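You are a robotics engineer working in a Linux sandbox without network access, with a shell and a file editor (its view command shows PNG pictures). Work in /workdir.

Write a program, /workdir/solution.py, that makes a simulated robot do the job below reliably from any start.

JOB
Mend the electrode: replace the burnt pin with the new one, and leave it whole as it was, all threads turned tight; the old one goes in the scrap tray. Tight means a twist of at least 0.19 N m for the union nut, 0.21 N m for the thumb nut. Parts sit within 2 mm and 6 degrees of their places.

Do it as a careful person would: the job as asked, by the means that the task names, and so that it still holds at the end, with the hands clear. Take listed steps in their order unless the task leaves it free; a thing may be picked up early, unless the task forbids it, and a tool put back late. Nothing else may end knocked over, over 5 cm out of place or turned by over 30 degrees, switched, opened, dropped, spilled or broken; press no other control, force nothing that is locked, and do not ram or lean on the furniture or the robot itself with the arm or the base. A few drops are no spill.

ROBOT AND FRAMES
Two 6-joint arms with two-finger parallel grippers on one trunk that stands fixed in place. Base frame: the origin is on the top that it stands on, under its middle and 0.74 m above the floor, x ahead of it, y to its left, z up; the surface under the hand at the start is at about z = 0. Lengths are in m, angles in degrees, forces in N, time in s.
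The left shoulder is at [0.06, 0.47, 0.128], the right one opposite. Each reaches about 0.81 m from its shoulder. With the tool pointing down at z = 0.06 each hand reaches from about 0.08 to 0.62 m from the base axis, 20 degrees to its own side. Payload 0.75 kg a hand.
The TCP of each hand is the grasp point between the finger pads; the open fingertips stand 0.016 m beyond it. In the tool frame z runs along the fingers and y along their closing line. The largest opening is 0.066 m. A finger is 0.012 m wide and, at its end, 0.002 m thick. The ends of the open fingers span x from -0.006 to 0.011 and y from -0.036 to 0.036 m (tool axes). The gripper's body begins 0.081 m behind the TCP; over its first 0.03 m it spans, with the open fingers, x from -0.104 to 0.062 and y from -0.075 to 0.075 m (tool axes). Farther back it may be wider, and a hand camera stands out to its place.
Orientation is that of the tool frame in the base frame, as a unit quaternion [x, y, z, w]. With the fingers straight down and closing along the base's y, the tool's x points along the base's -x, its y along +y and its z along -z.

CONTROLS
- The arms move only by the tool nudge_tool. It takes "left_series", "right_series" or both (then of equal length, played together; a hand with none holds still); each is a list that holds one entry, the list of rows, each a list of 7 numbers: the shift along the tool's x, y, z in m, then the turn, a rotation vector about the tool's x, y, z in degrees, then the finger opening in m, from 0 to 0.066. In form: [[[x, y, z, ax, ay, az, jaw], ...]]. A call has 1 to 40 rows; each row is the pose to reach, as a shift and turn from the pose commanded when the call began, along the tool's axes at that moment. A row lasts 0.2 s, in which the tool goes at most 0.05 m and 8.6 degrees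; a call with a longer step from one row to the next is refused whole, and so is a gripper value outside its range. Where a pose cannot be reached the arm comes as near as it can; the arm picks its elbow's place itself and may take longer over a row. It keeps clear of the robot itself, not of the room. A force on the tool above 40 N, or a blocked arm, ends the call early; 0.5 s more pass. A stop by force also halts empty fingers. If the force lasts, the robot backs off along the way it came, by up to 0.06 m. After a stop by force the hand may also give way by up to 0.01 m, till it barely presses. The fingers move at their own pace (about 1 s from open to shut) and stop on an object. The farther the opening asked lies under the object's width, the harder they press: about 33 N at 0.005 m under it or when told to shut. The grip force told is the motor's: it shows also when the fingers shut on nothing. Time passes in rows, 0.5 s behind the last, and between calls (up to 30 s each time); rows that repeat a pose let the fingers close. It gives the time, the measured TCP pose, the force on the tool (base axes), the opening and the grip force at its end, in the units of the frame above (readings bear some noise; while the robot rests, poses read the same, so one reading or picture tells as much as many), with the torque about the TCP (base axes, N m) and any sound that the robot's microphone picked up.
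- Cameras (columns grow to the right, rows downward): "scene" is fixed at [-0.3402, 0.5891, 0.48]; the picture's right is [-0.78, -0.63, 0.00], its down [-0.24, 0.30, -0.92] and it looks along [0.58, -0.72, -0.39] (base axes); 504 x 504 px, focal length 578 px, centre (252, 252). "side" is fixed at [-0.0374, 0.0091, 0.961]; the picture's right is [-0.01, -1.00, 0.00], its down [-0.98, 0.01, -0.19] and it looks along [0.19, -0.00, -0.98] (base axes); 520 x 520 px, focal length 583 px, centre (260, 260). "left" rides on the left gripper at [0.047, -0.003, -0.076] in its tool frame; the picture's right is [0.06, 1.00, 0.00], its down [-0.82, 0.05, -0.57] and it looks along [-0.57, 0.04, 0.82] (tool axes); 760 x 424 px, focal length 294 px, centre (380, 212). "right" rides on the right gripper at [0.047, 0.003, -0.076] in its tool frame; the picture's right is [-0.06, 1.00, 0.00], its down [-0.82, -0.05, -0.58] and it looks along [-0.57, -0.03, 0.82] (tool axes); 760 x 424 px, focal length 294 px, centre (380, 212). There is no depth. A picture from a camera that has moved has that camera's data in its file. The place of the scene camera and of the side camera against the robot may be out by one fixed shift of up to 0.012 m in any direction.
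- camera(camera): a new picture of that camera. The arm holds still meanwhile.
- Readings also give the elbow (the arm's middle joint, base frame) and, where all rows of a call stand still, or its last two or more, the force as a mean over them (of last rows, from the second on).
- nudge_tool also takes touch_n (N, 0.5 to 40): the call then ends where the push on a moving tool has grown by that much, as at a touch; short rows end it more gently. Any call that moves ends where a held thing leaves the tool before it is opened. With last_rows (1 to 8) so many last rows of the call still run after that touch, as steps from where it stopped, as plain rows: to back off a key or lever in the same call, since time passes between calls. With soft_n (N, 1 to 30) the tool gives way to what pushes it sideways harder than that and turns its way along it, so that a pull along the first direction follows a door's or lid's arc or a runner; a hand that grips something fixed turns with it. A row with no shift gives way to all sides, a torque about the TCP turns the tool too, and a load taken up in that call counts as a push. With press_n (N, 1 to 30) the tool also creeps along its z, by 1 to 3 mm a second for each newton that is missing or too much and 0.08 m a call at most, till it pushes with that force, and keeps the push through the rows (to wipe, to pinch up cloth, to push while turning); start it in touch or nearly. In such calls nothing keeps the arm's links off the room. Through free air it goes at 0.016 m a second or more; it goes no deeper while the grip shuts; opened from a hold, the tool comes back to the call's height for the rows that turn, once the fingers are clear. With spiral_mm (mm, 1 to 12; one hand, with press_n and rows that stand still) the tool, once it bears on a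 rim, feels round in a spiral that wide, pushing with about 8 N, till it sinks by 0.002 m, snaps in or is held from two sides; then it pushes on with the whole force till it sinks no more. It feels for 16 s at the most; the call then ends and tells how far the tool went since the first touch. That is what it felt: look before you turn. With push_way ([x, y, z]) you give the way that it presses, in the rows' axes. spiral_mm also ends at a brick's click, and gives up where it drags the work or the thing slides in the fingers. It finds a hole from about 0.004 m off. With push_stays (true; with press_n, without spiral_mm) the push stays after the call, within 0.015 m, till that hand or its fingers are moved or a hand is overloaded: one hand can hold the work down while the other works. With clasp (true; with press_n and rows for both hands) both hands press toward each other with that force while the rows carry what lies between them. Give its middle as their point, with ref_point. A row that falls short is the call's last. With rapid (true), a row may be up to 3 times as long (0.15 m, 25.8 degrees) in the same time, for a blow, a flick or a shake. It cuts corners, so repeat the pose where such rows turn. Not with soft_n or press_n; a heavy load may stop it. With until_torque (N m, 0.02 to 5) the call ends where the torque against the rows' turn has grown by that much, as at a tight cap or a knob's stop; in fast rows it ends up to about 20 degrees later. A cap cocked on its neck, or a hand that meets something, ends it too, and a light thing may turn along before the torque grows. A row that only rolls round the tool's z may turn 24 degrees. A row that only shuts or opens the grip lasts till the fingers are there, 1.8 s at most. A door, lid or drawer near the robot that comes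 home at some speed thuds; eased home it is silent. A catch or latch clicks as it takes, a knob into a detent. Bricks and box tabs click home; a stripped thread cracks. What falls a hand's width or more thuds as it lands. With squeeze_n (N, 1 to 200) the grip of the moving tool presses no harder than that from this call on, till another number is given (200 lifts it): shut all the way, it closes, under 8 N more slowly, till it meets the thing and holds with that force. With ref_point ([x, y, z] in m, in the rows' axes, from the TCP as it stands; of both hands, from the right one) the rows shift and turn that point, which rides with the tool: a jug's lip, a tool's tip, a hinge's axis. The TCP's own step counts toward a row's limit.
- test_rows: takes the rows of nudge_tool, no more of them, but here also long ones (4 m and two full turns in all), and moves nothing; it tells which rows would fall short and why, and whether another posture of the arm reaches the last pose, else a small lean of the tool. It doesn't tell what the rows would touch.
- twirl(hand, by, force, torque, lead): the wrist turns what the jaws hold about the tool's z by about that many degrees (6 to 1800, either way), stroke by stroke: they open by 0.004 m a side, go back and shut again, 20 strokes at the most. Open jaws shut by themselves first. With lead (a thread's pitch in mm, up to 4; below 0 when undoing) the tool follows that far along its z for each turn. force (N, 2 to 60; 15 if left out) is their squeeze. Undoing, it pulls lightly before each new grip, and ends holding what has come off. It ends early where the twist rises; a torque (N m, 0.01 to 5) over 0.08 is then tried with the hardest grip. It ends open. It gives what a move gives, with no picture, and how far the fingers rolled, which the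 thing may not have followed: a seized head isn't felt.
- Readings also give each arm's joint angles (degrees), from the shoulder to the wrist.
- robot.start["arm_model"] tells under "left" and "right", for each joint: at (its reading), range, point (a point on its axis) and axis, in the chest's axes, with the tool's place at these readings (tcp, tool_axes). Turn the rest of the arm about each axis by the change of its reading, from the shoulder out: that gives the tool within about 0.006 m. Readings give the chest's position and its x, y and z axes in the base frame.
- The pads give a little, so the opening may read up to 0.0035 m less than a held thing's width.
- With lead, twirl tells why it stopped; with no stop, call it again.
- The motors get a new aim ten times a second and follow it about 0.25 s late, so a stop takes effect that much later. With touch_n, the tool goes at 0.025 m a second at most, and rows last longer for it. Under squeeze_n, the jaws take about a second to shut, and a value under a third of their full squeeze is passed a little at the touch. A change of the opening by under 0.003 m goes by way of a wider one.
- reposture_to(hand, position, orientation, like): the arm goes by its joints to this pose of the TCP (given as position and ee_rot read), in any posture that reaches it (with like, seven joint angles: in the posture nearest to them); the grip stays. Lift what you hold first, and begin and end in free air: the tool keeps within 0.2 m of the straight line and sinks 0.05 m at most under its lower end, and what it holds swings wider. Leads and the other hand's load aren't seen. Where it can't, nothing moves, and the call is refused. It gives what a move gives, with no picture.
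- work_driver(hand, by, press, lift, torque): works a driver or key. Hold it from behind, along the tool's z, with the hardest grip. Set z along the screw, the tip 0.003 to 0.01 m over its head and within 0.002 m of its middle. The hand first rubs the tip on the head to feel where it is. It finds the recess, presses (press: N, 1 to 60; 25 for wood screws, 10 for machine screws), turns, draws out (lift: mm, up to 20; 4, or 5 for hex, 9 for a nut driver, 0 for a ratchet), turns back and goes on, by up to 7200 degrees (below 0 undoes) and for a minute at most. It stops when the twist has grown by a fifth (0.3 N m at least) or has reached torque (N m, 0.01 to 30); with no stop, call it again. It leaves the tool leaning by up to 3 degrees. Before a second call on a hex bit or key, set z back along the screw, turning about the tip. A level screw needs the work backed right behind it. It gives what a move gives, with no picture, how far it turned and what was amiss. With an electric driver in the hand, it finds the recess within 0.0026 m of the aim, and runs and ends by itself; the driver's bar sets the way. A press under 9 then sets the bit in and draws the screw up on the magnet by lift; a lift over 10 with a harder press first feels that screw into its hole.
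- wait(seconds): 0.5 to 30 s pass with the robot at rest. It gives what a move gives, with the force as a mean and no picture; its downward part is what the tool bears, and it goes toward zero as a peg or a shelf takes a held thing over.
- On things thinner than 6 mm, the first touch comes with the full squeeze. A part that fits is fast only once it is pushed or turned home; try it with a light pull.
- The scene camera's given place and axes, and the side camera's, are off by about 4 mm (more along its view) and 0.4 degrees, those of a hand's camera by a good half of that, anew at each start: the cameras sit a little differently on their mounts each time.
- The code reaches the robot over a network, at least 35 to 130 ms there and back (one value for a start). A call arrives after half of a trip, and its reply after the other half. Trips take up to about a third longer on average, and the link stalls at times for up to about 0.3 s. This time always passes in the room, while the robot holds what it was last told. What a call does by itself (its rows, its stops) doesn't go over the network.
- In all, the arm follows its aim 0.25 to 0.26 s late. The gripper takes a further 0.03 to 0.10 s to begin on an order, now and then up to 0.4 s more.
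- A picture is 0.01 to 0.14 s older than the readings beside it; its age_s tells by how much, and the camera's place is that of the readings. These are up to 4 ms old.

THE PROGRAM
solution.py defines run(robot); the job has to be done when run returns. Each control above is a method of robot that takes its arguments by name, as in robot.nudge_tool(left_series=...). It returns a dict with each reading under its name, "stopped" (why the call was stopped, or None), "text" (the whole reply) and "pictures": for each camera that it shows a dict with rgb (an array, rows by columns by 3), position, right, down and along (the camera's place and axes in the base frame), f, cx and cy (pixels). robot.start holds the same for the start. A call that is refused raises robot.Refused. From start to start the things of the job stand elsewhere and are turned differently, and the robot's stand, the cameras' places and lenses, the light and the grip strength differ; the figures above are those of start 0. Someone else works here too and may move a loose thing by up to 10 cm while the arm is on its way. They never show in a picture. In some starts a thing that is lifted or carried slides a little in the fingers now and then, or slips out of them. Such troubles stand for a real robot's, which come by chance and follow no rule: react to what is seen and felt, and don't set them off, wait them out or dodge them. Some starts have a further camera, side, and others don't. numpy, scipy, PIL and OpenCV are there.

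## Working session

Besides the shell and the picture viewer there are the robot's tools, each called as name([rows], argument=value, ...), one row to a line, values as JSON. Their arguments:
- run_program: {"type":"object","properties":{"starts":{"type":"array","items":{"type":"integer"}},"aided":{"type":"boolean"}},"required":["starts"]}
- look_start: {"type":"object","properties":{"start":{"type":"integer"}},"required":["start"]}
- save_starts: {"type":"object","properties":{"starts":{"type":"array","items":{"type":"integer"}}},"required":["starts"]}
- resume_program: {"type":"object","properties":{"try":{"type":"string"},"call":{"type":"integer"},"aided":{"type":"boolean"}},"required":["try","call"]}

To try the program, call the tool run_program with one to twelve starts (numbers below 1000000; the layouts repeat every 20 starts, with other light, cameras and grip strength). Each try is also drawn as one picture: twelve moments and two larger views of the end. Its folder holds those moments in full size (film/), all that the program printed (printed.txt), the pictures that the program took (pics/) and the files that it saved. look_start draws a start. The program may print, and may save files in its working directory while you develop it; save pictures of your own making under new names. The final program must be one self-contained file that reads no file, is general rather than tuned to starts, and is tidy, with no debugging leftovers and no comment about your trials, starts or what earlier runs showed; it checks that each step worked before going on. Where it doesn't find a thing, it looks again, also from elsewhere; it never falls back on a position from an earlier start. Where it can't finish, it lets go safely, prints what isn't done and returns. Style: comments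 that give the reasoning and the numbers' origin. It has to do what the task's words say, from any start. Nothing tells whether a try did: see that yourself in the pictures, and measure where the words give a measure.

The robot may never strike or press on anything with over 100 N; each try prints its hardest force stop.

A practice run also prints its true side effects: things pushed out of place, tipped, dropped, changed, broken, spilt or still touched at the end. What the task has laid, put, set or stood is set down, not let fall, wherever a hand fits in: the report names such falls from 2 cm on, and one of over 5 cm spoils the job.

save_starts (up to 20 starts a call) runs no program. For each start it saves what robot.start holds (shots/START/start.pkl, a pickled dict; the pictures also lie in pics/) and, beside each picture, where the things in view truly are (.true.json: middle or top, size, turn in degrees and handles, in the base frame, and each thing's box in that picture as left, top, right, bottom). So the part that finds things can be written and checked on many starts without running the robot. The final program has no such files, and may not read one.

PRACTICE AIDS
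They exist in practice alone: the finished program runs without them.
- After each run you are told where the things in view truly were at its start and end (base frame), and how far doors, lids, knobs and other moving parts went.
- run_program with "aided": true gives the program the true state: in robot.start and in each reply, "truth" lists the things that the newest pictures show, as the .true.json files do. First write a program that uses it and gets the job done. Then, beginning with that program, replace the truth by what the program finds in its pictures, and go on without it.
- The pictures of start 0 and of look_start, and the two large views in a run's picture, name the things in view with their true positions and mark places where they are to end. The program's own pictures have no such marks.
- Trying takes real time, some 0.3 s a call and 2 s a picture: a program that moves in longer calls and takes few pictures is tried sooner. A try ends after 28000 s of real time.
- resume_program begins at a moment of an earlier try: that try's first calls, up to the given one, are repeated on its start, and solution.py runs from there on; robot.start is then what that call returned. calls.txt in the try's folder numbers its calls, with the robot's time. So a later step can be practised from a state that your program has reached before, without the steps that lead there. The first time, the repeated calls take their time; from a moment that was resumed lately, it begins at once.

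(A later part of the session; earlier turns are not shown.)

```bash
cd /workdir; cat dev/p2_vis.py
```

```text
# ---------------------------------------------------------------- shapes and their edges

class Solid:
    """An upright piece of a thing, given in mm: a rectangle `core` (half sizes) rounded by r, so a
    disc where there is no core. `edges` names those that show well in a picture: t(op rim),
    b(ottom rim), s(ide outline of a round piece), h(ole rims on top), u(nderside hole rims)."""

    def __init__(self, z0, z1, r, edges, core=(0, 0), at=(0, 0), holes=(), r_top=None, hollow=False):
        self.z0, self.z1, self.r, self.edges, self.hollow = z0 * MM, z1 * MM, r * MM, edges, hollow
        self.r_top = self.r if r_top is None else r_top * MM
        self.core, self.at = np.array(core) * MM, np.array(at) * MM
        self.holes = [np.array(hole) * MM for hole in holes]

    def moved(self, shift):
        twin = copy.copy(self)
        twin.at, twin.z0, twin.z1 = self.at + shift[:2], self.z0 + shift[2], self.z1 + shift[2]
        return twin

    def radius(self, z):
        return self.r + (self.r_top - self.r) * (z - self.z0) / (self.z1 - self.z0)

    @staticmethod
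    def rim(centre, core, r, z, step):
        points, ways = [], []
        for k, corner in enumerate([(1, 1), (-1, 1), (-1, -1), (1, -1)]):
            count = max(1, round(r * np.pi / 2 / step))
            arc = (k + (np.arange(count) + 0.5) / count) * np.pi / 2
            along = np.arange(step / 2, 2 * core[k % 2], step)
            a = np.r_[arc, np.full(len(along), (k + 1) * np.pi / 2)]
            way = np.c_[-np.sin(a), np.cos(a)]
            points.append(centre + core * corner + r * np.c_[np.cos(a), np.sin(a)]
                          + np.r_[0 * arc, along][:, None] * way)
            ways.append(way)
        points, ways = np.vstack(points), np.vstack(ways)
        return np.c_[points, np.full(len(points), z)], np.c_[ways, np.zeros(len(ways))]

    def edge_points(self, eye, step):
        """Points on the edges, `step` apart, with the edges' directions."""
        if 't' in self.edges:
            yield self.rim(self.at, self.core, self.r_top, self.z1, step)
        if 'b' in self.edges:
            yield self.rim(self.at, self.core, self.r, self.z0, step)
        for kind, z in (('h', self.z1), ('u', self.z0)):
            if kind in self.edges:
                for x, y, r in self.holes:
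                    yield self.rim(self.at + [x, y], np.zeros(2), r, z, step)
        to_eye = eye[:2] - self.at
        if 's' in self.edges and np.hypot(*to_eye) > abs(self.radius(eye[2])):
            count = max(1, int((self.z1 - self.z0) / step))
            for side in (1, -1):
                a = np.arctan2(to_eye[1], to_eye[0]) + side * np.arccos(self.radius(eye[2]) / np.hypot(*to_eye))
                out = np.array([np.cos(a), np.sin(a)])
                foot, top = np.r_[self.at + self.r * out, self.z0], np.r_[self.at + self.r_top * out, self.z1]
                yield line_points(foot, top, count)

    def cloud(self):
        """Points all over the piece, close enough that a finger can't slip between them."""
        levels = np.linspace(self.z0, self.z1, int((self.z1 - self.z0) / 0.012) + 2)
        points = [self.rim(self.at, self.core, self.radius(z), z, 0.004)[0] for z in levels]
        if not self.hollow:
            x, y = np.meshgrid(*(np.linspace(-half, half, int(half / 0.003) + 1) for half in self.core))
            points.append(np.c_[x.ravel(), y.ravel(), np.full(x.size, self.z1)] + [*self.at, 0])
        return np.vstack(points)

    def contains(self, points, grow):
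        xy, z = points[..., :2] - self.at, points[..., 2]
        inside = np.linalg.norm(np.maximum(np.abs(xy) - self.core, 0), axis=-1) < self.radius(z) + grow
        for x, y, r in self.holes:
            inside &= np.linalg.norm(xy - [x, y], axis=-1) > r - grow
        return inside & (z > self.z0 - grow - 1e-6) & (z < self.z1 + grow + 1e-6) & (not self.hollow)

    def hides(self, points, eye, grow):
        """Which lines of sight from the points to the eye pass through this piece."""
        sight = eye - points
        rise = np.where(np.abs(sight[:, 2]) < 1e-9, 1e-9, sight[:, 2])
        ends = (np.array([[self.z0 - grow], [self.z1 + grow]]) - points[:, 2]) / rise
        first, last = np.clip(ends.min(0), 0, 1), np.clip(ends.max(0), 0, 1)
        # The point nearest to the axis is among those tried, so a thin post is not stepped over.
        nearest = ((self.at - points[:, :2]) * sight[:, :2]).sum(1) / ((sight[:, :2] ** 2).sum(1) + 1e-12)
        t = np.c_[np.linspace(first, last, 7).T, np.clip(nearest, first, last)]
        return self.contains(points[:, None] + t[..., None] * sight[:, None], grow).any(1) & (last > first)


def line_points(a, b, count):
    share = (np.arange(count)[:, None] + 0.5) / count
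    return a + share * (b - a), np.tile((b - a) / np.linalg.norm(b - a), (count, 1))


class Lines:
    """Straight edges that hide nothing: the outline of the fingers."""

    def __init__(self, ends):
        self.ends = ends
        self.at, self.z1 = np.zeros(2), 0.0

    def edge_points(self, eye, step):
        for a, b in self.ends:
            yield line_points(a, b, int(np.linalg.norm(b - a) / step) + 1)

    def hides(self, points, eye, grow):
        return np.zeros(len(points), bool)


# Three edges of the finger on the tool's +y side, in mm from the middle of its closed tip's plane
# (x, y, z of both ends), triangulated from pictures at several openings: the far edge of its inner
# face, its tip, and the near edge of its back.
FINGER_EDGES = np.array([[[-2.7, 0.34, 12.0], [-17.77, 4.46, -30.0]],
                         [[-0.35, -0.1, 15.39], [7.15, 0.02, 15.65]],
                         [[9.1, 3.4, 12.0], [15.45, 17.68, -20.0]]]) * MM


def finger_edges(opening):
    return [Lines([(ends + [0, opening / 2, 0]) * [1, side, 1] for ends in FINGER_EDGES for side in (1, -1)])]


# ---------------------------------------------------------------- fitting shapes to a picture

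FARTHEST_SLIDE = 48   # px: 9 degrees of the camera's view, more than the hand is ever read wrong


class View:
    """A hand camera's picture with its colour gradients. Poses given to it are in the camera's frame."""

    def __init__(self, picture):
        self.rgb = np.asarray(picture['rgb'])
        self.f = picture['f']
        self.centre = np.array([picture['cx'], picture['cy']]) - 0.5   # pixel 0 spans 0 to 1
        self.size = np.array(self.rgb.shape[1::-1])
        self.blind = np.zeros(self.rgb.shape[:2], np.uint8)
        smooth = cv2.GaussianBlur(self.rgb.astype(np.float32), (0, 0), 0.8)
        grey = smooth.mean(2, keepdims=True)
        # Hue counts double, since shade changes the brightness but not the hue; dividing by the
        # brightness around makes the gradients the same in any light.
        mixed = grey + 2 * cv2.GaussianBlur(smooth - grey, (0, 0), 0.7)
        gain = 1 / (cv2.GaussianBlur(grey, (0, 0), 2.0)[..., None] + 30) / np.sqrt(3) / 8
        self.gx = cv2.Sobel(mixed, cv2.CV_32F, 1, 0) * gain
        self.gy = cv2.Sobel(mixed, cv2.CV_32F, 0, 1) * gain
        self.slope = np.sqrt((self.gx ** 2 + self.gy ** 2).sum(2))
        self.edge_maps = None

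    def clutter(self, points):
        """The share of edges among the pixels just outside the hull of the points."""
        around = self.outline(points, 14) & ~self.outline(points, 4) & (self.blind == 0)
        return (self.slope[around] > 0.03).mean() if around.any() else 1.0

    def tinted(self, tint):
        """The pixels whose hue lies in the range `tint` (degrees), and that are clearly coloured."""
        hue, saturation, _ = cv2.split(cv2.cvtColor(cv2.blur(self.rgb, (3, 3)) / np.float32(255), cv2.COLOR_RGB2HSV))
        return ((hue - tint[0]) % 360 < tint[1] - tint[0]) & (saturation > 0.38)

    def outline(self, points, grow=0):
        """The pixels inside the hull of the points."""
        mask = np.zeros_like(self.blind)
        points = points[points[:, 2] > 0.01]
        if len(points) > 2:
            hull = cv2.convexHull(np.clip(self.project(points), -3000, 3000).round().astype(np.int32))
            cv2.fillConvexPoly(mask, hull, 1)
            if grow:
                cv2.polylines(mask, [hull], True, 1, 2 * grow)
        return mask > 0

    def near_edges(self, T, shape, reach):
        """The pixels within `reach` of the shape's edges."""
        mask = np.zeros_like(self.blind)
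        u, v = self.project(apply(T, self.visible_edges(T, shape, ())[0])).round().astype(int).T
        mask[v, u] = 1
        return cv2.dilate(mask, np.ones((2 * reach + 1,) * 2)) > 0

    def patches(self, mask, radius, least):
        """The middles of the patches of about that radius (px) that the mask fills by the share `least`."""
        small = cv2.resize((mask & (self.blind == 0)).astype(np.float32), None, fx=0.25, fy=0.25,
                           interpolation=cv2.INTER_AREA)
        filled = cv2.GaussianBlur(small, (0, 0), radius / 6, borderType=cv2.BORDER_CONSTANT)
        side = int(radius / 4) * 2 + 3
        v, u = np.nonzero((filled == cv2.dilate(filled, np.ones((side, side)))) & (filled > least))
        return (np.c_[u, v] * 4 + 1.5)[np.argsort(-filled[v, u])]

    def project(self, points):
        return self.centre + self.f * points[..., :2] / np.maximum(points[..., 2:], 1e-4)

    def shows(self, points):
        """Which points lie in the picture and not behind the fingers."""
        uv = self.project(points)
        ok = (points[..., 2] > 0.02) & (uv > 2).all(-1) & (uv < self.size - 3).all(-1)
        u, v = np.round(uv[ok]).astype(int).T
        ok[ok] = self.blind[v, u] == 0
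        return ok

    def mask_fingers(self, tool, opening):
        """Blinds all beyond each finger's outline, the gripper's dark body included."""
        for side in (1, -1):
            inner, tip, back = (FINGER_EDGES + [0, opening / 2, 0]) * [1, side, 1]
            outline = self.project(apply(tool, np.array(
                [inner[0] + 1.6 * (inner[1] - inner[0]), inner[0], tip[0] - [MM, 0, 0], tip[1] + [MM, 0, 0],
                 back[0], back[1]])))
            outward = np.sign(outline[-1, 0] - outline[3, 0]) * 2000
            corners = np.vstack([outline, outline[-1] + [outward, -0.06 * abs(outward)],
                                 outline[0] + [outward, 500], outline[0] + [0, 500]])
            cv2.fillPoly(self.blind, [np.round(corners).astype(np.int32)], 1)
        self.blind = cv2.dilate(self.blind, np.ones((7, 7), np.uint8))

    def visible_edges(self, T, shape, others):
        """Points about 3 px apart on the edges of `shape` that nothing in `others` (shape, pose) hides."""
        eye = inv(T)[:3, 3]
        found = [edge for solid in shape for edge in solid.edge_points(
            eye, 3 * np.linalg.norm(eye - [*solid.at, solid.z1]) / self.f)]
        points, ways = (np.vstack(column) for column in zip(*found))
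        ok = self.shows(apply(T, points))
        for solids, back, grow in [(shape, np.eye(4), -0.15 * MM)] + [
                (solids, inv(at) @ T, 0.3 * MM) for solids, at in others]:
            for solid in solids:
                ok[ok] = ~solid.hides(apply(back, points[ok]), apply(back, eye), grow)
        return points[ok], ways[ok]

    def linearise(self, T, points, ways):
        """Each point's pixel, the edge's normal there, and how a twist of the thing moves it along that."""
        seen = apply(T, points)
        uv = self.project(seen)
        along = self.project(seen + 1e-4 * ways @ T[:3, :3].T) - uv
        normal = along[:, ::-1] * [1, -1] / (np.linalg.norm(along, axis=1, keepdims=True) + 1e-12)
        rate = self.f / seen[:, 2:] * np.c_[normal, -(normal * seen[:, :2]).sum(1) / seen[:, 2]] @ T[:3, :3]
        return uv, normal, np.c_[rate, np.cross(points, rate)]

    def edges_near(self, uv, normal, reach):
        """Where along each normal the picture has an edge running the right way, and how clear it is."""
        offsets = np.arange(-reach, reach + 0.01, 0.5)
        at = (uv[:, None] + offsets[None, :, None] * normal[:, None]).astype(np.float32)
        gx, gy = (cv2.remap(g, at[..., 0], at[..., 1], cv2.INTER_CUBIC) for g in (self.gx, self.gy))
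        nx, ny = normal[:, 0, None, None], normal[:, 1, None, None]
        across, along = np.linalg.norm(gx * nx + gy * ny, axis=2), np.linalg.norm(gy * nx - gx * ny, axis=2)
        before, here, after = across[:, :-2], across[:, 1:-1], across[:, 2:]
        peak = (here > before) & (here >= after) & (here > 1.8 * along[:, 1:-1])
        where = offsets[1:-1] + peak * 0.25 * (after - before) / np.maximum(2 * here - before - after, 1e-9)
        # Grain and the bench's mottling stay under about 0.012; from 0.05 on an edge is beyond doubt.
        return where, peak * np.clip((here - 0.012) / 0.04, 0, 1) * 1.5 * np.sqrt(here / (here + 0.1))

    def fit(self, expected, doubt, shape, others, start, scales):
        """Draws the shape onto the edges near it, with a reach that shrinks through `scales` (px).
        `doubt` is the covariance of its twist from `expected`."""
        T, prior = start, np.linalg.inv(doubt)
        for scale in scales:
            points, ways = self.visible_edges(T, shape, others)
            if len(points) < 12:
                return Fit(T)
            uv, normal, J = self.linearise(T, points, ways)
            where, clear = self.edges_near(uv, normal, int(3 * scale + 1))
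            pull, x = prior @ untwist(inv(expected) @ T), np.zeros(6)
            for _ in range(5):
                vote = clear * np.exp(-0.5 * ((where - (J @ x)[:, None]) / scale) ** 2)
                goal = (vote * where).sum(1) / (vote.sum(1) + 1e-9)
                hit = vote.sum(1) / (vote.sum(1) + 0.15)
                weight = hit / (6 * scale ** 2)   # neighbours err alike: six points count as one
                information = J.T @ (weight[:, None] * J)
                x = np.linalg.solve(information + prior, J.T @ (weight * goal) - pull)
            T = T @ twist(x)
        return Fit(T, hit.mean(), len(points), information, J.T @ (weight * (goal - J @ x)))

    def slide(self, T, shape, reach, others=()):
        """Slides the shape's outline over the picture by up to `reach` px, to where most of it lies on
        edges. The pose is turned about the camera to match."""
        points, ways = self.visible_edges(T, shape, others)
        if len(points) < 12:
            return Fit(T)
        uv, normal, _ = self.linearise(T, points, ways)
        if self.edge_maps is None:
            self.edge_maps = []
            for a in np.arange(8) * np.pi / 8:
                across = np.linalg.norm(self.gx * np.cos(a) + self.gy * np.sin(a), axis=2)
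                along = np.linalg.norm(self.gy * np.cos(a) - self.gx * np.sin(a), axis=2)
                clear = np.clip((across - 1.5 * along - 0.01) / 0.04, 0, 1).astype(np.float32) * (self.blind == 0)
                clear = cv2.GaussianBlur(cv2.dilate(clear, np.ones((3, 3))), (0, 0), 1.2)
                self.edge_maps.append(np.pad(clear, FARTHEST_SLIDE))
        reach = int(min(reach, FARTHEST_SLIDE))
        bins = np.round(np.arctan2(normal[:, 1], normal[:, 0]) / np.pi * 8).astype(int) % 8
        score = sum(self.edge_maps[k][v - reach:v + reach + 1, u - reach:u + reach + 1]
                    for (u, v), k in zip(np.round(uv).astype(int) + FARTHEST_SLIDE, bins))
        shift = np.array(np.unravel_index(score.argmax(), score.shape))[::-1] - reach
        was, now = self.ray(uv.mean(0)), self.ray(uv.mean(0) + shift)
        return Fit(pose(rot=turn(np.cross(was, now))) @ T, score.max() / len(points), len(points))

    def match(self, expected, doubt, shape, others, slide=True):
        """Fits the shape; where the doubt is more than the fit can bridge, it is first slid into place."""
        blur = self.f * np.sqrt(np.linalg.eigvalsh(doubt[:3, :3]).max()) / np.linalg.norm(expected[:3, 3])
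        start = self.slide(expected, shape, 3 * blur, others).T if slide and blur > 3 else expected
        return self.fit(expected, doubt, shape, others, start, (5, 3, 2, 1.4, 1, 0.7)[0 if blur > 8 else 1:])

    def ray(self, uv):
        way = np.r_[(np.array(uv) - self.centre) / self.f, 1]
        return way / np.linalg.norm(way)


class Fit:
    """A fitted pose, the share of the model's edge points that found an edge, their count, and what
    the picture alone says of the pose (information and pull on its twist)."""

    def __init__(self, T, share=0.0, count=0, information=np.zeros((6, 6)), pull=np.zeros(6)):
        self.T, self.share, self.count, self.information, self.pull = T, share, count, information, pull

    @property
    def score(self):
        """Of two poses, the better one explains more edges without asking for some that aren't there."""
        return self.count * (self.share - 0.45)
```

```bash
cd /workdir; cat dev/p3_arm.py dev/p4_things.py
```

```text
# ---------------------------------------------------------------- one arm: true pose and exact moves

# The camera in the tool's frame, as the task gives it (mm, and the picture's right and line of sight).
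MOUNTS = {'left': ((47, -3, -76), (0.0598, 0.9982, 0), (-0.5738, 0.0349, 0.8183)),
          'right': ((47, 3, -76), (-0.0598, 0.9982, 0), (-0.5738, -0.0349, 0.8183))}
JOINTS = [0, 1, 3, 4, 5, 6]   # the third of the seven listed joints is fixed
WIDE_OPEN = 0.066
# How far each joint stays behind its command through friction, as seen in slow steps to and fro.
SLACK = np.array([0.15, 0.65, 0.42, 0.15, 0.25, 0.2]) * DEG


class Trouble(Exception):
    """A step could not be done."""


class Slipped(Trouble):
    """The part has left the fingers."""


class Arm:
    """Knows where the hand truly is. The readings are put right by 20 unknowns, learnt from pictures:
    the joints' zeros (6), the sag of shoulder and elbow with reach (2), the arm's stand against the
    jig (6) and the camera's seat on the hand (6)."""

    def __init__(self, robot, name):
        self.robot, self.name = robot, name
        model, chest = robot.start['arm_model'][name], np.array(robot.start['chest position'])
        self.home = np.array(model['at'])[JOINTS] * DEG
        self.limits = np.array(model['range'])[JOINTS] * DEG
        self.points = np.array(model['point'])[JOINTS] + chest
        self.axes = np.array(model['axis'])[JOINTS]
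        self.axes /= np.linalg.norm(self.axes, axis=1, keepdims=True)
        self.home_tool = pose(robot.start[name + '_position'],
                              Rotation.from_matrix(np.array(model['tool_axes']).T).as_matrix())
        self.shoulder = self.points[1]
        self.side = np.sign(self.shoulder[1])
        self.clockwise = np.sign(self.axes[5] @ self.home_tool[:3, 2])   # the arms are mirror images
        place, right, along = (np.array(v, float) for v in MOUNTS[name])
        self.mount = pose(place * MM, Rotation.from_matrix(np.c_[right, np.cross(along, right), along]).as_matrix())
        self.errors = np.zeros(20)
        # The task's 2 to 6 degrees at the tool come to about 1.5 degrees a joint. The stand is loose
        # along the bench, because the jig's place is fixed from a first, rough sighting.
        self.prior = np.diag(1 / np.r_[np.array([0.7, 0.7, 1, 1.5, 1.5, 2]) * DEG, 0.01, 0.01,
                                       np.array([25, 25, 1]) * MM, np.array([0.3, 0.3, 4]) * DEG,
                                       [1.7 * MM] * 3, [0.2 * DEG] * 3] ** 2)
        self.doubt = np.linalg.inv(self.prior)
        self.sightings = []
        self.holding, self.in_hand, self.practised = None, None, False
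        self.take(robot.start)
        self.jaw = min(WIDE_OPEN, self.opening)
        # Rows count from the commanded pose, which is never told: it is tracked for each joint,
        # together with the joint's slack, by a Kalman filter.
        self.command, self.slack = self.q.copy(), SLACK.copy()
        self.track = np.array([np.diag([s / 2, s / 4]) ** 2 for s in SLACK])

    # ---- kinematics

    def chain(self, q):
        """The tool's pose for joint angles q, and the joints' axes and points."""
        T, axes, points = np.eye(4), [], []
        for axis, point, angle in zip(self.axes, self.points, q - self.home):
            axes.append(T[:3, :3] @ axis)
            points.append(apply(T, point))
            rot = turn(axis * angle)
            T = T @ pose(point - rot @ point, rot)
        return T @ self.home_tool, np.array(axes), np.array(points)

    def model(self, q, errors):
        """The true tool pose for the readings q, and its twist (tool axes) per joint and per unknown."""
        _, axes, points = self.chain(q)
        lever = (np.cross(points[4] - points[1:3], [0, 0, -1]) * axes[1:3]).sum(1)
        T, axes, points = self.chain(q + errors[:6] + np.r_[0, lever * errors[6:8], 0, 0, 0])
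        per_joint = adjoint(inv(T)) @ np.c_[np.cross(points, axes), axes].T
        T = twist(errors[8:14]) @ T
        return T, per_joint, np.c_[per_joint, per_joint[:, 1:3] * lever, adjoint(inv(T))]

    def solve(self, goal, q, errors):
        """Joint angles near q that bring the tool to the goal, or None if there are none."""
        for _ in range(30):
            T, per_joint, _ = self.model(q, errors)
            miss = untwist(inv(T) @ goal)
            if np.abs(miss).max() < 1e-5:
                return q
            step = np.linalg.solve(per_joint.T @ per_joint + 1e-6 * np.eye(6), per_joint.T @ miss)
            q = q + step / max(1, np.abs(step).max() / 0.4)
        return None

    def take(self, reply):
        """Keeps a reply's readings. The angles come in 0.1 degrees, the pose finer: so use the pose."""
        self.reply = reply
        read = pose(reply[self.name + '_position'], Rotation.from_quat(reply[self.name + '_ee_rot']).as_matrix())
        q = np.array(reply[self.name + '_joint angles'])[JOINTS] * DEG
        fine = self.solve(read, q, np.zeros(20))
        self.q = q if fine is None else fine
        self.opening = reply[self.name + '_opening']
        self.torque = reply[self.name + '_wrist_torque'][2]

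    @property
    def tool(self):
        return self.model(self.q, self.errors)[0]

    @property
    def calibrated(self):
        return any(q is not None for q, *_ in self.sightings)

    @property
    def rolled(self):
        """The last joint's angle, clockwise from above."""
        return self.clockwise * self.q[5]

    @property
    def lens(self):
        """The camera in the tool's frame."""
        return self.mount @ twist(self.errors[14:])

    # ---- learning from pictures

    def look(self):
        view = View(self.robot.camera(camera=self.name)['pictures'][self.name])
        view.arm, view.q, view.opening = self, self.q, self.opening
        if all(q is not None for q, *_ in self.sightings) and not self.holding:
            self.learn_lens(view)
        view.mask_fingers(inv(self.lens), self.opening)
        return view

    def camera(self, view):
        """Where the camera stood for this picture, by all that has been learnt up to now."""
        return self.model(view.q, self.errors)[0] @ self.lens

    def expect(self, q, thing, errors):
        """A thing's pose in the camera's frame, and how it twists with each unknown. With q None the
        thing is the tool itself."""
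        lens = self.mount @ twist(errors[14:])
        if q is None:
            return inv(lens), -np.c_[np.zeros((6, 14)), adjoint(lens)]
        tool, _, per_unknown = self.model(q, errors)
        back = inv(thing) @ tool
        return inv(back @ lens), -np.c_[adjoint(back) @ per_unknown, adjoint(back @ lens)]

    def learn(self, q, thing, fit):
        """Adds a sighting and fits the unknowns anew. The model is good near where it was fitted, so
        a sighting counts the less the farther from here it was made; one that is at odds with the
        rest counts less too."""
        weak = np.linalg.inv(spread(20, 10))
        self.sightings.append((q, thing, fit.T @ twist(np.linalg.solve(fit.information + weak, fit.pull)),
                               np.linalg.inv(fit.information + weak)))
        for round_ in range(4):
            here = self.tool
            normal, right = self.prior.copy(), -self.prior @ self.errors
            for q, thing, seen, noise in self.sightings[:6] + self.sightings[6:][-24:]:
                expected, J = self.expect(q, thing, self.errors)
                if q is not None:
                    tool = thing @ inv(expected) @ inv(self.lens)
                    away = untwist(inv(here) @ tool)
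                    away = np.linalg.norm(away[:3]) + 0.02 * np.linalg.norm(away[3:])
                    carry = adjoint(inv(thing) @ tool)
                    noise = noise + carry @ spread(0.1 + 8 * away, 0.08 + 2 * away) @ carry.T
                weight = np.linalg.inv(noise)
                miss = untwist(inv(expected) @ seen)
                if round_:
                    weight = weight / (1 + miss @ weight @ miss / 12)
                normal += J.T @ weight @ J
                right += J.T @ weight @ miss
            self.errors = self.errors + np.linalg.solve(normal, right)
        self.doubt = np.linalg.inv(normal)

    def learn_lens(self, view):
        """Finds the camera's seat from where the empty fingers show in its picture."""
        expected, J = self.expect(None, None, self.errors)
        fit = view.fit(expected, J @ self.doubt @ J.T, finger_edges(view.opening), (), expected,
                       (10, 8, 6, 4, 2.5, 1.5, 1, 0.7))
        if fit.share > 0.75:
            self.learn(None, None, fit)

    # ---- moving

    def posture(self, goal):
        """Joint angles for the goal with the wrist bent down and clear of all stops, or None."""
        q = np.r_[self.q[:3], 0, 80 * DEG, 0]
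        q[5] = self.clockwise * wrap(yaw_of(self.chain(q)[0]) - yaw_of(goal))
        q = self.solve(goal, q, self.errors)
        if q is not None:
            q[5] = wrap(q[5])
            # Nearly stretched (elbow under 25 degrees) or with a straight wrist, small moves of the tool
            # take large ones of the joints.
            if (np.abs(q - self.limits.mean(1)) < np.ptp(self.limits, axis=1) / 2 - 6 * DEG).all() \
                    and q[2] > 25 * DEG and q[4] > 15 * DEG:
                return q
        return None

    def play(self, rows, **options):
        """Plays rows and tells whether they ran to their end."""
        try:
            self.take(self.robot.nudge_tool(**{self.name + '_series': [np.array(rows, float).tolist()]}, **options))
        except self.robot.Refused as refusal:
            raise Trouble(f'a move of the {self.name} arm was refused: {refusal}') from None
        if self.reply['stopped']:
            self.lose_track()
        if self.holding and (self.opening < 0.003 or 'left the tool' in (self.reply['stopped'] or '')):
            raise Slipped(f'the {self.holding.name} slipped out of the {self.name} hand')
        return not self.reply['stopped']

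    def send(self, commands, **options):
        """Plays commanded joint angles as rows."""
        while commands:
            back, rows = inv(self.chain(self.command)[0]), []
            for q in commands[:40]:
                x = untwist(back @ self.chain(q)[0])
                if np.linalg.norm(x[3:]) > 165 * DEG:   # past a half turn the rotation vector would flip
                    break
                rows.append([*x[:3], *x[3:] / DEG, self.jaw])
            if not self.play(rows, **options):
                return False
            self.command, commands = commands[len(rows) - 1].copy(), commands[len(rows):]
        return True

    def lose_track(self):
        """After a call that set the command by itself, take it to be where the arm is."""
        self.command = self.q.copy()
        self.track[:, 0, 0] += self.slack ** 2

    def path(self, goals, step):
        """Joint angles along straight lines through the goals, `step` apart, easing in at the end."""
        path, start = [self.q], self.tool
        for goal in goals:
            x = untwist(inv(start) @ goal)
            count = int(np.ceil(max(np.linalg.norm(x[:3]) / step, np.linalg.norm(x[3:]) / (7 * DEG), 1)))
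            shares = list(np.arange(1, count + 1) / count)
            if goal is goals[-1] and np.linalg.norm(x[:3]) > 0.004:
                shares[-1:] = [1 - 0.35 / count, 1 - 0.1 / count, 1]
            for share in shares:
                q = self.solve(start @ twist(share * x), path[-1], self.errors)
                if q is None:
                    raise Trouble(f'the {self.name} arm does not reach {goal[:3, 3].round(3)}')
                path.append(q)
            start = goal

    def move(self, *goals, step=0.025, free=True, **options):
        """Moves the true tool through the goals. Each joint is commanded ahead by its slack; at the end
        the command is taken back to the middle of the slack, so that the arm neither creeps on nor
        leans. `free` says that nothing will hold it back, so its lag tells the command and the slack."""
        path = self.path(goals, step)
        way, mark, commands = np.zeros(6), path[0].copy(), []
        for q in path[1:]:
            moved = np.abs(q - mark) > 0.02 * DEG
            way[moved], mark[moved] = np.sign(q - mark)[moved], q[moved]
            commands.append(q + way * self.slack)
        commands += [commands[-1]] * 2 + [path[-1]]
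        if not self.send(self.thin(commands), **options):
            return False
        self.track[:, 0, 0] += (0.04 * DEG) ** 2 + (0.004 * np.abs(path[-1] - path[0])) ** 2
        self.track[:, 1, 1] += (0.03 * SLACK) ** 2
        for j in np.nonzero(free * way)[0]:
            # The joint stopped one true slack short of the command that was held.
            h = np.array([1, -way[j]])
            gain = self.track[j] @ h / (h @ self.track[j] @ h + (0.06 * DEG) ** 2)
            shift, more = gain * (self.q[j] - path[-1][j])
            self.command[j] += shift
            self.slack[j] = np.clip(self.slack[j] + more, 0.5 * SLACK[j], 2.5 * SLACK[j])
            self.track[j] -= np.outer(gain, h @ self.track[j])
        return True

    def thin(self, commands):
        """Splits each step that is longer than a row may be (0.05 m, 8.6 degrees)."""
        rows, last = [], self.command
        for q in commands:
            x = untwist(inv(self.chain(last)[0]) @ self.chain(q)[0])
            count = int(max(np.linalg.norm(x[:3]) / 0.045, np.linalg.norm(x[3:]) / (8 * DEG))) + 1
            rows += [last + (q - last) * k / count for k in range(1, count + 1)]
            last = q
        return rows

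    def miss(self, goal):
        """How far the tool is from the goal: the shift in the base's axes, and the angle."""
        tool = self.tool
        return goal[:3, 3] - tool[:3, 3], np.linalg.norm(untwist(inv(tool) @ goal)[3:])

    def settle(self, goal, within=0.5 * MM):
        """Corrects until the tool stands on the goal; the height may be off by twice as much."""
        for _ in range(5):
            shift, angle = self.miss(goal)
            if np.hypot(*shift[:2]) < within and abs(shift[2]) < 2 * within and angle < within / MM * DEG:
                return
            self.move(goal)

    def set_jaw(self, jaw):
        self.jaw = min(jaw, WIDE_OPEN)
        self.play([[0, 0, 0, 0, 0, 0, self.jaw]] * 2)

    def roll(self, angle, jaw, rise=0.0, rate=23 * DEG, hold=0, **options):
        """Sets the jaw, then turns the last joint alone (clockwise from above if positive), rising along
        the tool's axis as a nut does on its thread."""
        self.jaw = jaw
        shares = [*np.linspace(0, 1, int(abs(angle) / rate) + 2), *[1] * hold]
        if not self.play([[0, 0, -rise * share, 0, 0, angle * share / DEG, jaw] for share in shares], **options):
            return False
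        self.command = self.solve(self.chain(self.command)[0] @ pose(-rise * UP), self.command, np.zeros(20))
        self.command = self.command + [0, 0, 0, 0, 0, self.clockwise * angle]
        return True


# ---------------------------------------------------------------- the things of the job

# Hues in degrees. The bench and the steel parts have too little colour to count as any of them.
RED, BROWN, COPPER, BRASS = (-12, 11), (12, 32), (12, 36), (34, 66)


class Thing:
    """A thing with its shape, its pose T (None while unknown), its tint, the tilts in degrees that it
    can rest at, and the turn after which it looks the same (0 if it is round)."""

    def __init__(self, name, shape, tint=None, rests=(0,), period=0, T=None):
        self.name, self.shape, self.tint, self.rests, self.period, self.T = name, shape, tint, rests, period, T
        self.astray = False   # true when it has fallen, or is for another reason not at T
        self.clouds = [solid.cloud() for solid in shape]
        self.cloud = np.vstack(self.clouds)
        self.low, self.high = self.cloud.min(0), self.cloud.max(0)
        self.middle = (self.low + self.high) / 2
        self.size = np.linalg.norm(self.high - self.middle)

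    @property
    def place(self):
        return apply(self.T, self.middle)

    def resting(self, xy, floor, rot):
        """Its pose when it lies turned by rot on a floor of that height, with its middle over xy."""
        return pose([*(xy[:2] - (rot @ self.middle)[:2]), floor - (self.cloud @ rot[2]).min()], rot)

    def turns(self, tilt):
        """The ways it can be turned at this tilt, close enough for a fit to bridge the gaps."""
        period = self.period if tilt % 180 == 0 else 360
        return [turn(yaw * DEG * UP) @ turn([0, tilt * DEG, 0])
                for yaw in np.arange(0, max(period, 1), 10 if self.size > 0.03 else 20)]


class Part(Thing):
    """A part of the electrode. In mm: its seat on the jig (x, z), the height at which its foot comes
    free of the rest, its width between the fingers, the TCP's height over its foot for a grip from
    above, the height of the place to grip it by when it has fallen over, and the lift at which the
    loose part inside it, if taken along, can still drop back. A nut has a thread: its pitch in mm
    and the number of turns."""

    def __init__(self, name, shape, tint, rests, seat, free, width, grip, belly, parted=0, thread=None, tight=0,
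                 period=0):
        super().__init__(name, shape, tint, rests, period)
        self.seat = pose([seat[0] * MM, 0, seat[1] * MM])
        self.free, self.width, self.grip, self.belly, self.parted = np.array([free, width, grip, belly, parted]) * MM
        self.pitch, self.turns_on = (thread[0] * MM, thread[1]) if thread else (0, 0)
        # Where it comes to rest when it is dropped into place: a nut on the start of its thread.
        self.loose = raised(self.seat, self.pitch * self.turns_on)
        # In the tool's frame when it is gripped from above, on the middle of the pads.
        self.upright_hold = inv(fingers_down([PAD[0], 0, self.grip], 0))
        self.undone = 0.0   # turns from its seat
        self.jaw, self.tight = min(self.width + 0.014, WIDE_OPEN), tight

    def gap(self, T, points):
        """How near it comes at pose T to the points or to the bench."""
        return min(box_gap(apply(inv(T), points), self.low, self.high), apply(T, corners(self.low, self.high))[:, 2].min())


# All sizes are in mm, measured from hand camera pictures taken from several sides. The jig's frame is on
# the bench under the electrode's axis, with x along the plate.
STUDS = (58, -58)
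PLATE_TOP, TRAY_FLOOR, HOLDER_FLOOR = 10 * MM, 4 * MM, 4 * MM
JIG = ([Solid(0, 9.3, 1.5, 'tb', core=(84, 54)), Solid(10, 26, 21, ''), Solid(26, 59.9, 14.9, 'th', holes=[(0, 0, 8.9)])]
       + [Solid(10, 11, 7.4, 't', at=(x, y)) for x in (-75, 75) for y in (-45, 45)]
       + [Solid(10, 72, 8, 'tbs', at=(x, 0)) for x in STUDS] + [Solid(72, 96.8, 3.9, 't', at=(x, 0), r_top=3) for x in STUDS])
TRAY = [Solid(0, 3.9, 8, '', core=(57, 42)), Solid(0, 27.5, 8, 't', core=(57, 42), hollow=True)]
HOLDER = [Solid(0, 16, 5, 'tbh', core=(20, 20), holes=[(0, 0, 8.8)])]
PIN = [Solid(0, 10, 8, 'tbs'), Solid(10, 56, 5, 's'), Solid(56, 66, 5, 'st', r_top=1.2)]
SLEEVE = [Solid(0, 24, 8, 'tbshu', holes=[(0, 0, 5.45)])]
FACE = [Solid(0, 3.6, 14.75, 'tbsu', holes=[(0, 0, 8.9)]), Solid(3.6, 27.8, 11.9, 'tbsh', holes=[(0, 0, 5.75)])]
UNION_NUT = [Solid(0, 12, 20.7, 'bsu', holes=[(0, 0, 15.4)]), Solid(12, 17.9, 20.7, 'tshu', holes=[(0, 0, 12.8)])]
GUARD = [Solid(0, 9.6, 6.9, 'tbh', core=(65, 18), holes=[(0, 0, 14.2)] + [(x, 0, 4.8) for x in STUDS])]
THUMB_NUT = [Solid(0, 6, 8.9, 'tbsu', holes=[(0, 0, 4.4)]), Solid(6, 17.9, 13.7, 'tbsh', holes=[(0, 0, 4.4)])]
# The robot's trunk: a foot, and a pole that leans back by 1 in 3.
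TRUNK = [Solid(0, 50, 48, ''), Solid(50, 95, 40, '')] + [
    Solid(z, z + 10, 19, '', at=((90 - z) / 3, 0)) for z in range(95, 500, 10)]
ARM_FOOT = [Solid(0, 60, 110, ''), Solid(60, 200, 75, '')]   # with the shoulder on it


# ---------------------------------------------------------------- room for the hand

TIP = 0.0155                            # the fingertips' z in the tool's frame
PAD = np.array([0.003, 0.0, 0.0115])    # the middle of the pads near the tips, which is where they bear
# The gripper's body fills the span that the task gives only as a cross, as pictures of it show: the
# fingers' rail, the wrist with its bracket, and the camera.
HAND_BOXES = np.array([[[-28, -75, -112], [28, 75, -68]], [[-104, -32, -200], [45, 32, -81]],
                       [[30, -15, -110], [62, 15, -62]]]) * MM


def box_gap(points, low, high):
    """How near the points come to the box; below 0 if one is inside."""
    out = np.maximum(low - points, points - high)
    return (np.linalg.norm(np.maximum(out, 0), axis=1) + np.minimum(out.max(1), 0)).min(initial=1)


def corners(low, high):
    return np.stack(np.meshgrid(*np.c_[low, high]), -1).reshape(-1, 3)


def hand_gaps(tool, jaw, points):
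    """How near the fingers come to the points or to the bench, and how near the rest of the hand. The
    fingertips may graze the bench, so they count as 4 mm farther from it than they are."""
    points = apply(inv(tool), points)
    x, y, z = points.T
    back = np.clip(TIP - z, 0, 0.09)   # the fingers widen from their tips by the slopes of FINGER_EDGES
    fingers = np.max([-0.001 - 0.37 * back - x, x - 0.0085 - 0.2 * back, z - TIP, -0.081 - z,
                      jaw / 2 - np.abs(y), np.abs(y) - jaw / 2 - 0.002 - 0.45 * back], axis=0)
    tips = apply(tool, corners([-0.001, -jaw / 2, TIP], [0.0085, jaw / 2, TIP]))
    return np.array([min(fingers.min(initial=1), tips[:, 2].min() + 0.004),
                     min(min(box_gap(points, *box), apply(tool, corners(*box))[:, 2].min()) for box in HAND_BOXES)])


class Bench:
    """A map of where the bench is bare, in cells of 5 mm."""

    CELL, LOW, HIGH = 0.005, np.array([-0.3, -0.55]), np.array([0.6, 0.55])

    def __init__(self, views, jig, things):
        x, y = np.meshgrid(*(np.arange(a, b, self.CELL) for a, b in zip(self.LOW, self.HIGH)), indexing='ij')
        self.cells = np.stack([x, y, 0 * x], -1)
        bare = np.zeros(x.shape, np.uint8)
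        for view in views:
            back = inv(view.arm.camera(view))
            seen = apply(back, self.cells)
            ok = view.shows(seen)
            u, v = view.project(seen[ok]).round().astype(int).T
            bare[ok] |= self.bare_pixels(view, view.outline(apply(back @ jig.T, jig.cloud), 15))[v, u]
        # Under the known things the bench is taken to go on, since they are reckoned with by their shapes.
        for thing in things:
            points = apply(thing.T, thing.cloud)
            hull = cv2.convexHull(np.stack(self.index(points[points[:, 2] < 0.1])[::-1], 1).astype(np.int32))
            cv2.fillConvexPoly(bare, hull, 1)
            cv2.polylines(bare, [hull], True, 1, 5)
        bare = cv2.morphologyEx(bare, cv2.MORPH_CLOSE, np.ones((5, 5), np.uint8))
        self.room = cv2.distanceTransform(bare, cv2.DIST_L2, 5) * self.CELL
        # What is wider than 75 mm, half as much again as the holder, is the leaflet or lies beyond the bench.
        wide = cv2.morphologyEx(1 - bare, cv2.MORPH_OPEN, cv2.getStructuringElement(cv2.MORPH_ELLIPSE, (15, 15)))
        self.foreign = cv2.dilate(wide, np.ones((3, 3)))
        # What else stands there is of unknown height. It is taken to rise from its border by 2 in 1, a little
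        # steeper than the leaflet leans, up to the leaflet's 0.27 m. That faces the work, and its sides are upright.
        depth = cv2.distanceTransform(1 - bare, cv2.DIST_L2, 5)
        rows, middle = np.arange(len(bare))[:, None], self.index(jig.place[None])[0][0]
        ahead = rows - np.maximum.accumulate(np.where(wide & (rows > middle), 0, rows))
        behind = np.minimum.accumulate(np.where(wide & (rows < middle), len(bare), rows)[::-1])[::-1] - rows
        # Spread by 40 mm sideways, this also holds at the sides of a leaflet that is turned by 17 degrees.
        depth = np.maximum(depth, wide * cv2.dilate((ahead + behind).astype(np.float32), np.ones((1, 17))))
        heights = np.minimum(2 * self.CELL * depth, 0.27)[::3, ::3]
        beside = np.maximum(cv2.erode(heights, np.ones((3, 3))), self.CELL)
        self.cloud = np.vstack([(self.cells[::3, ::3] + (heights - down)[..., None] * UP)[heights - down >= beside]
                                for down in np.arange(0, 0.27, 0.035)])

    @staticmethod
    def bare_pixels(view, near_jig):
        """The bench is the patch without edges that lies around the jig, and any other of the same colour."""
        smooth = ~cv2.dilate((view.slope > 0.035).astype(np.uint8), np.ones((3, 3))).astype(bool) & (view.blind == 0)
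        count, labels, stats, _ = cv2.connectedComponentsWithStats(smooth.astype(np.uint8), connectivity=4)
        contact = np.bincount(labels[near_jig], minlength=count)
        large = [k for k in np.argsort(-contact) if k and stats[k, cv2.CC_STAT_AREA] > 1500]
        if not large or not contact[large[0]]:
            return np.zeros_like(smooth)
        colours = np.log([view.rgb[labels == k].mean(0) + 1 for k in large])
        return np.isin(labels, [k for k, colour in zip(large, colours)
                                if np.abs(colour - colours[0]).max() < 0.25 and np.ptp(colour - colours[0]) < 0.06])

    def foreign_pixels(self, view):
        """The pixels that show the leaflet's foot or what lies beyond the bench."""
        back = inv(view.arm.camera(view))
        to_camera = np.c_[back[:3, [1, 0]] * self.CELL, apply(back, np.r_[self.LOW, 0])]
        lens = np.c_[view.f * np.eye(3)[:, :2], [*view.centre, 1]]
        return cv2.warpPerspective(self.foreign, lens @ to_camera, view.blind.shape[::-1], borderValue=1) > 0

    def index(self, points):
        return tuple(np.clip(((points[:, :2] - self.LOW) / self.CELL).round().astype(int),
                             0, np.array(self.cells.shape[:2]) - 1).T)

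    def room_at(self, points):
        """How far the points are from the border of the bare bench."""
        return self.room[self.index(points)]

    def open_between(self, a, b):
        return not self.foreign[self.index(np.linspace(a, b, 50))].any()

    def surrounds(self, point, radius):
        """Whether much of a circle round the point is bare bench, as it is not round the leaflet's pictures."""
        a = np.arange(16) * np.pi / 8
        return (self.room_at(point[:2] + radius * np.c_[np.cos(a), np.sin(a)]) > 0).mean() > 0.45
```

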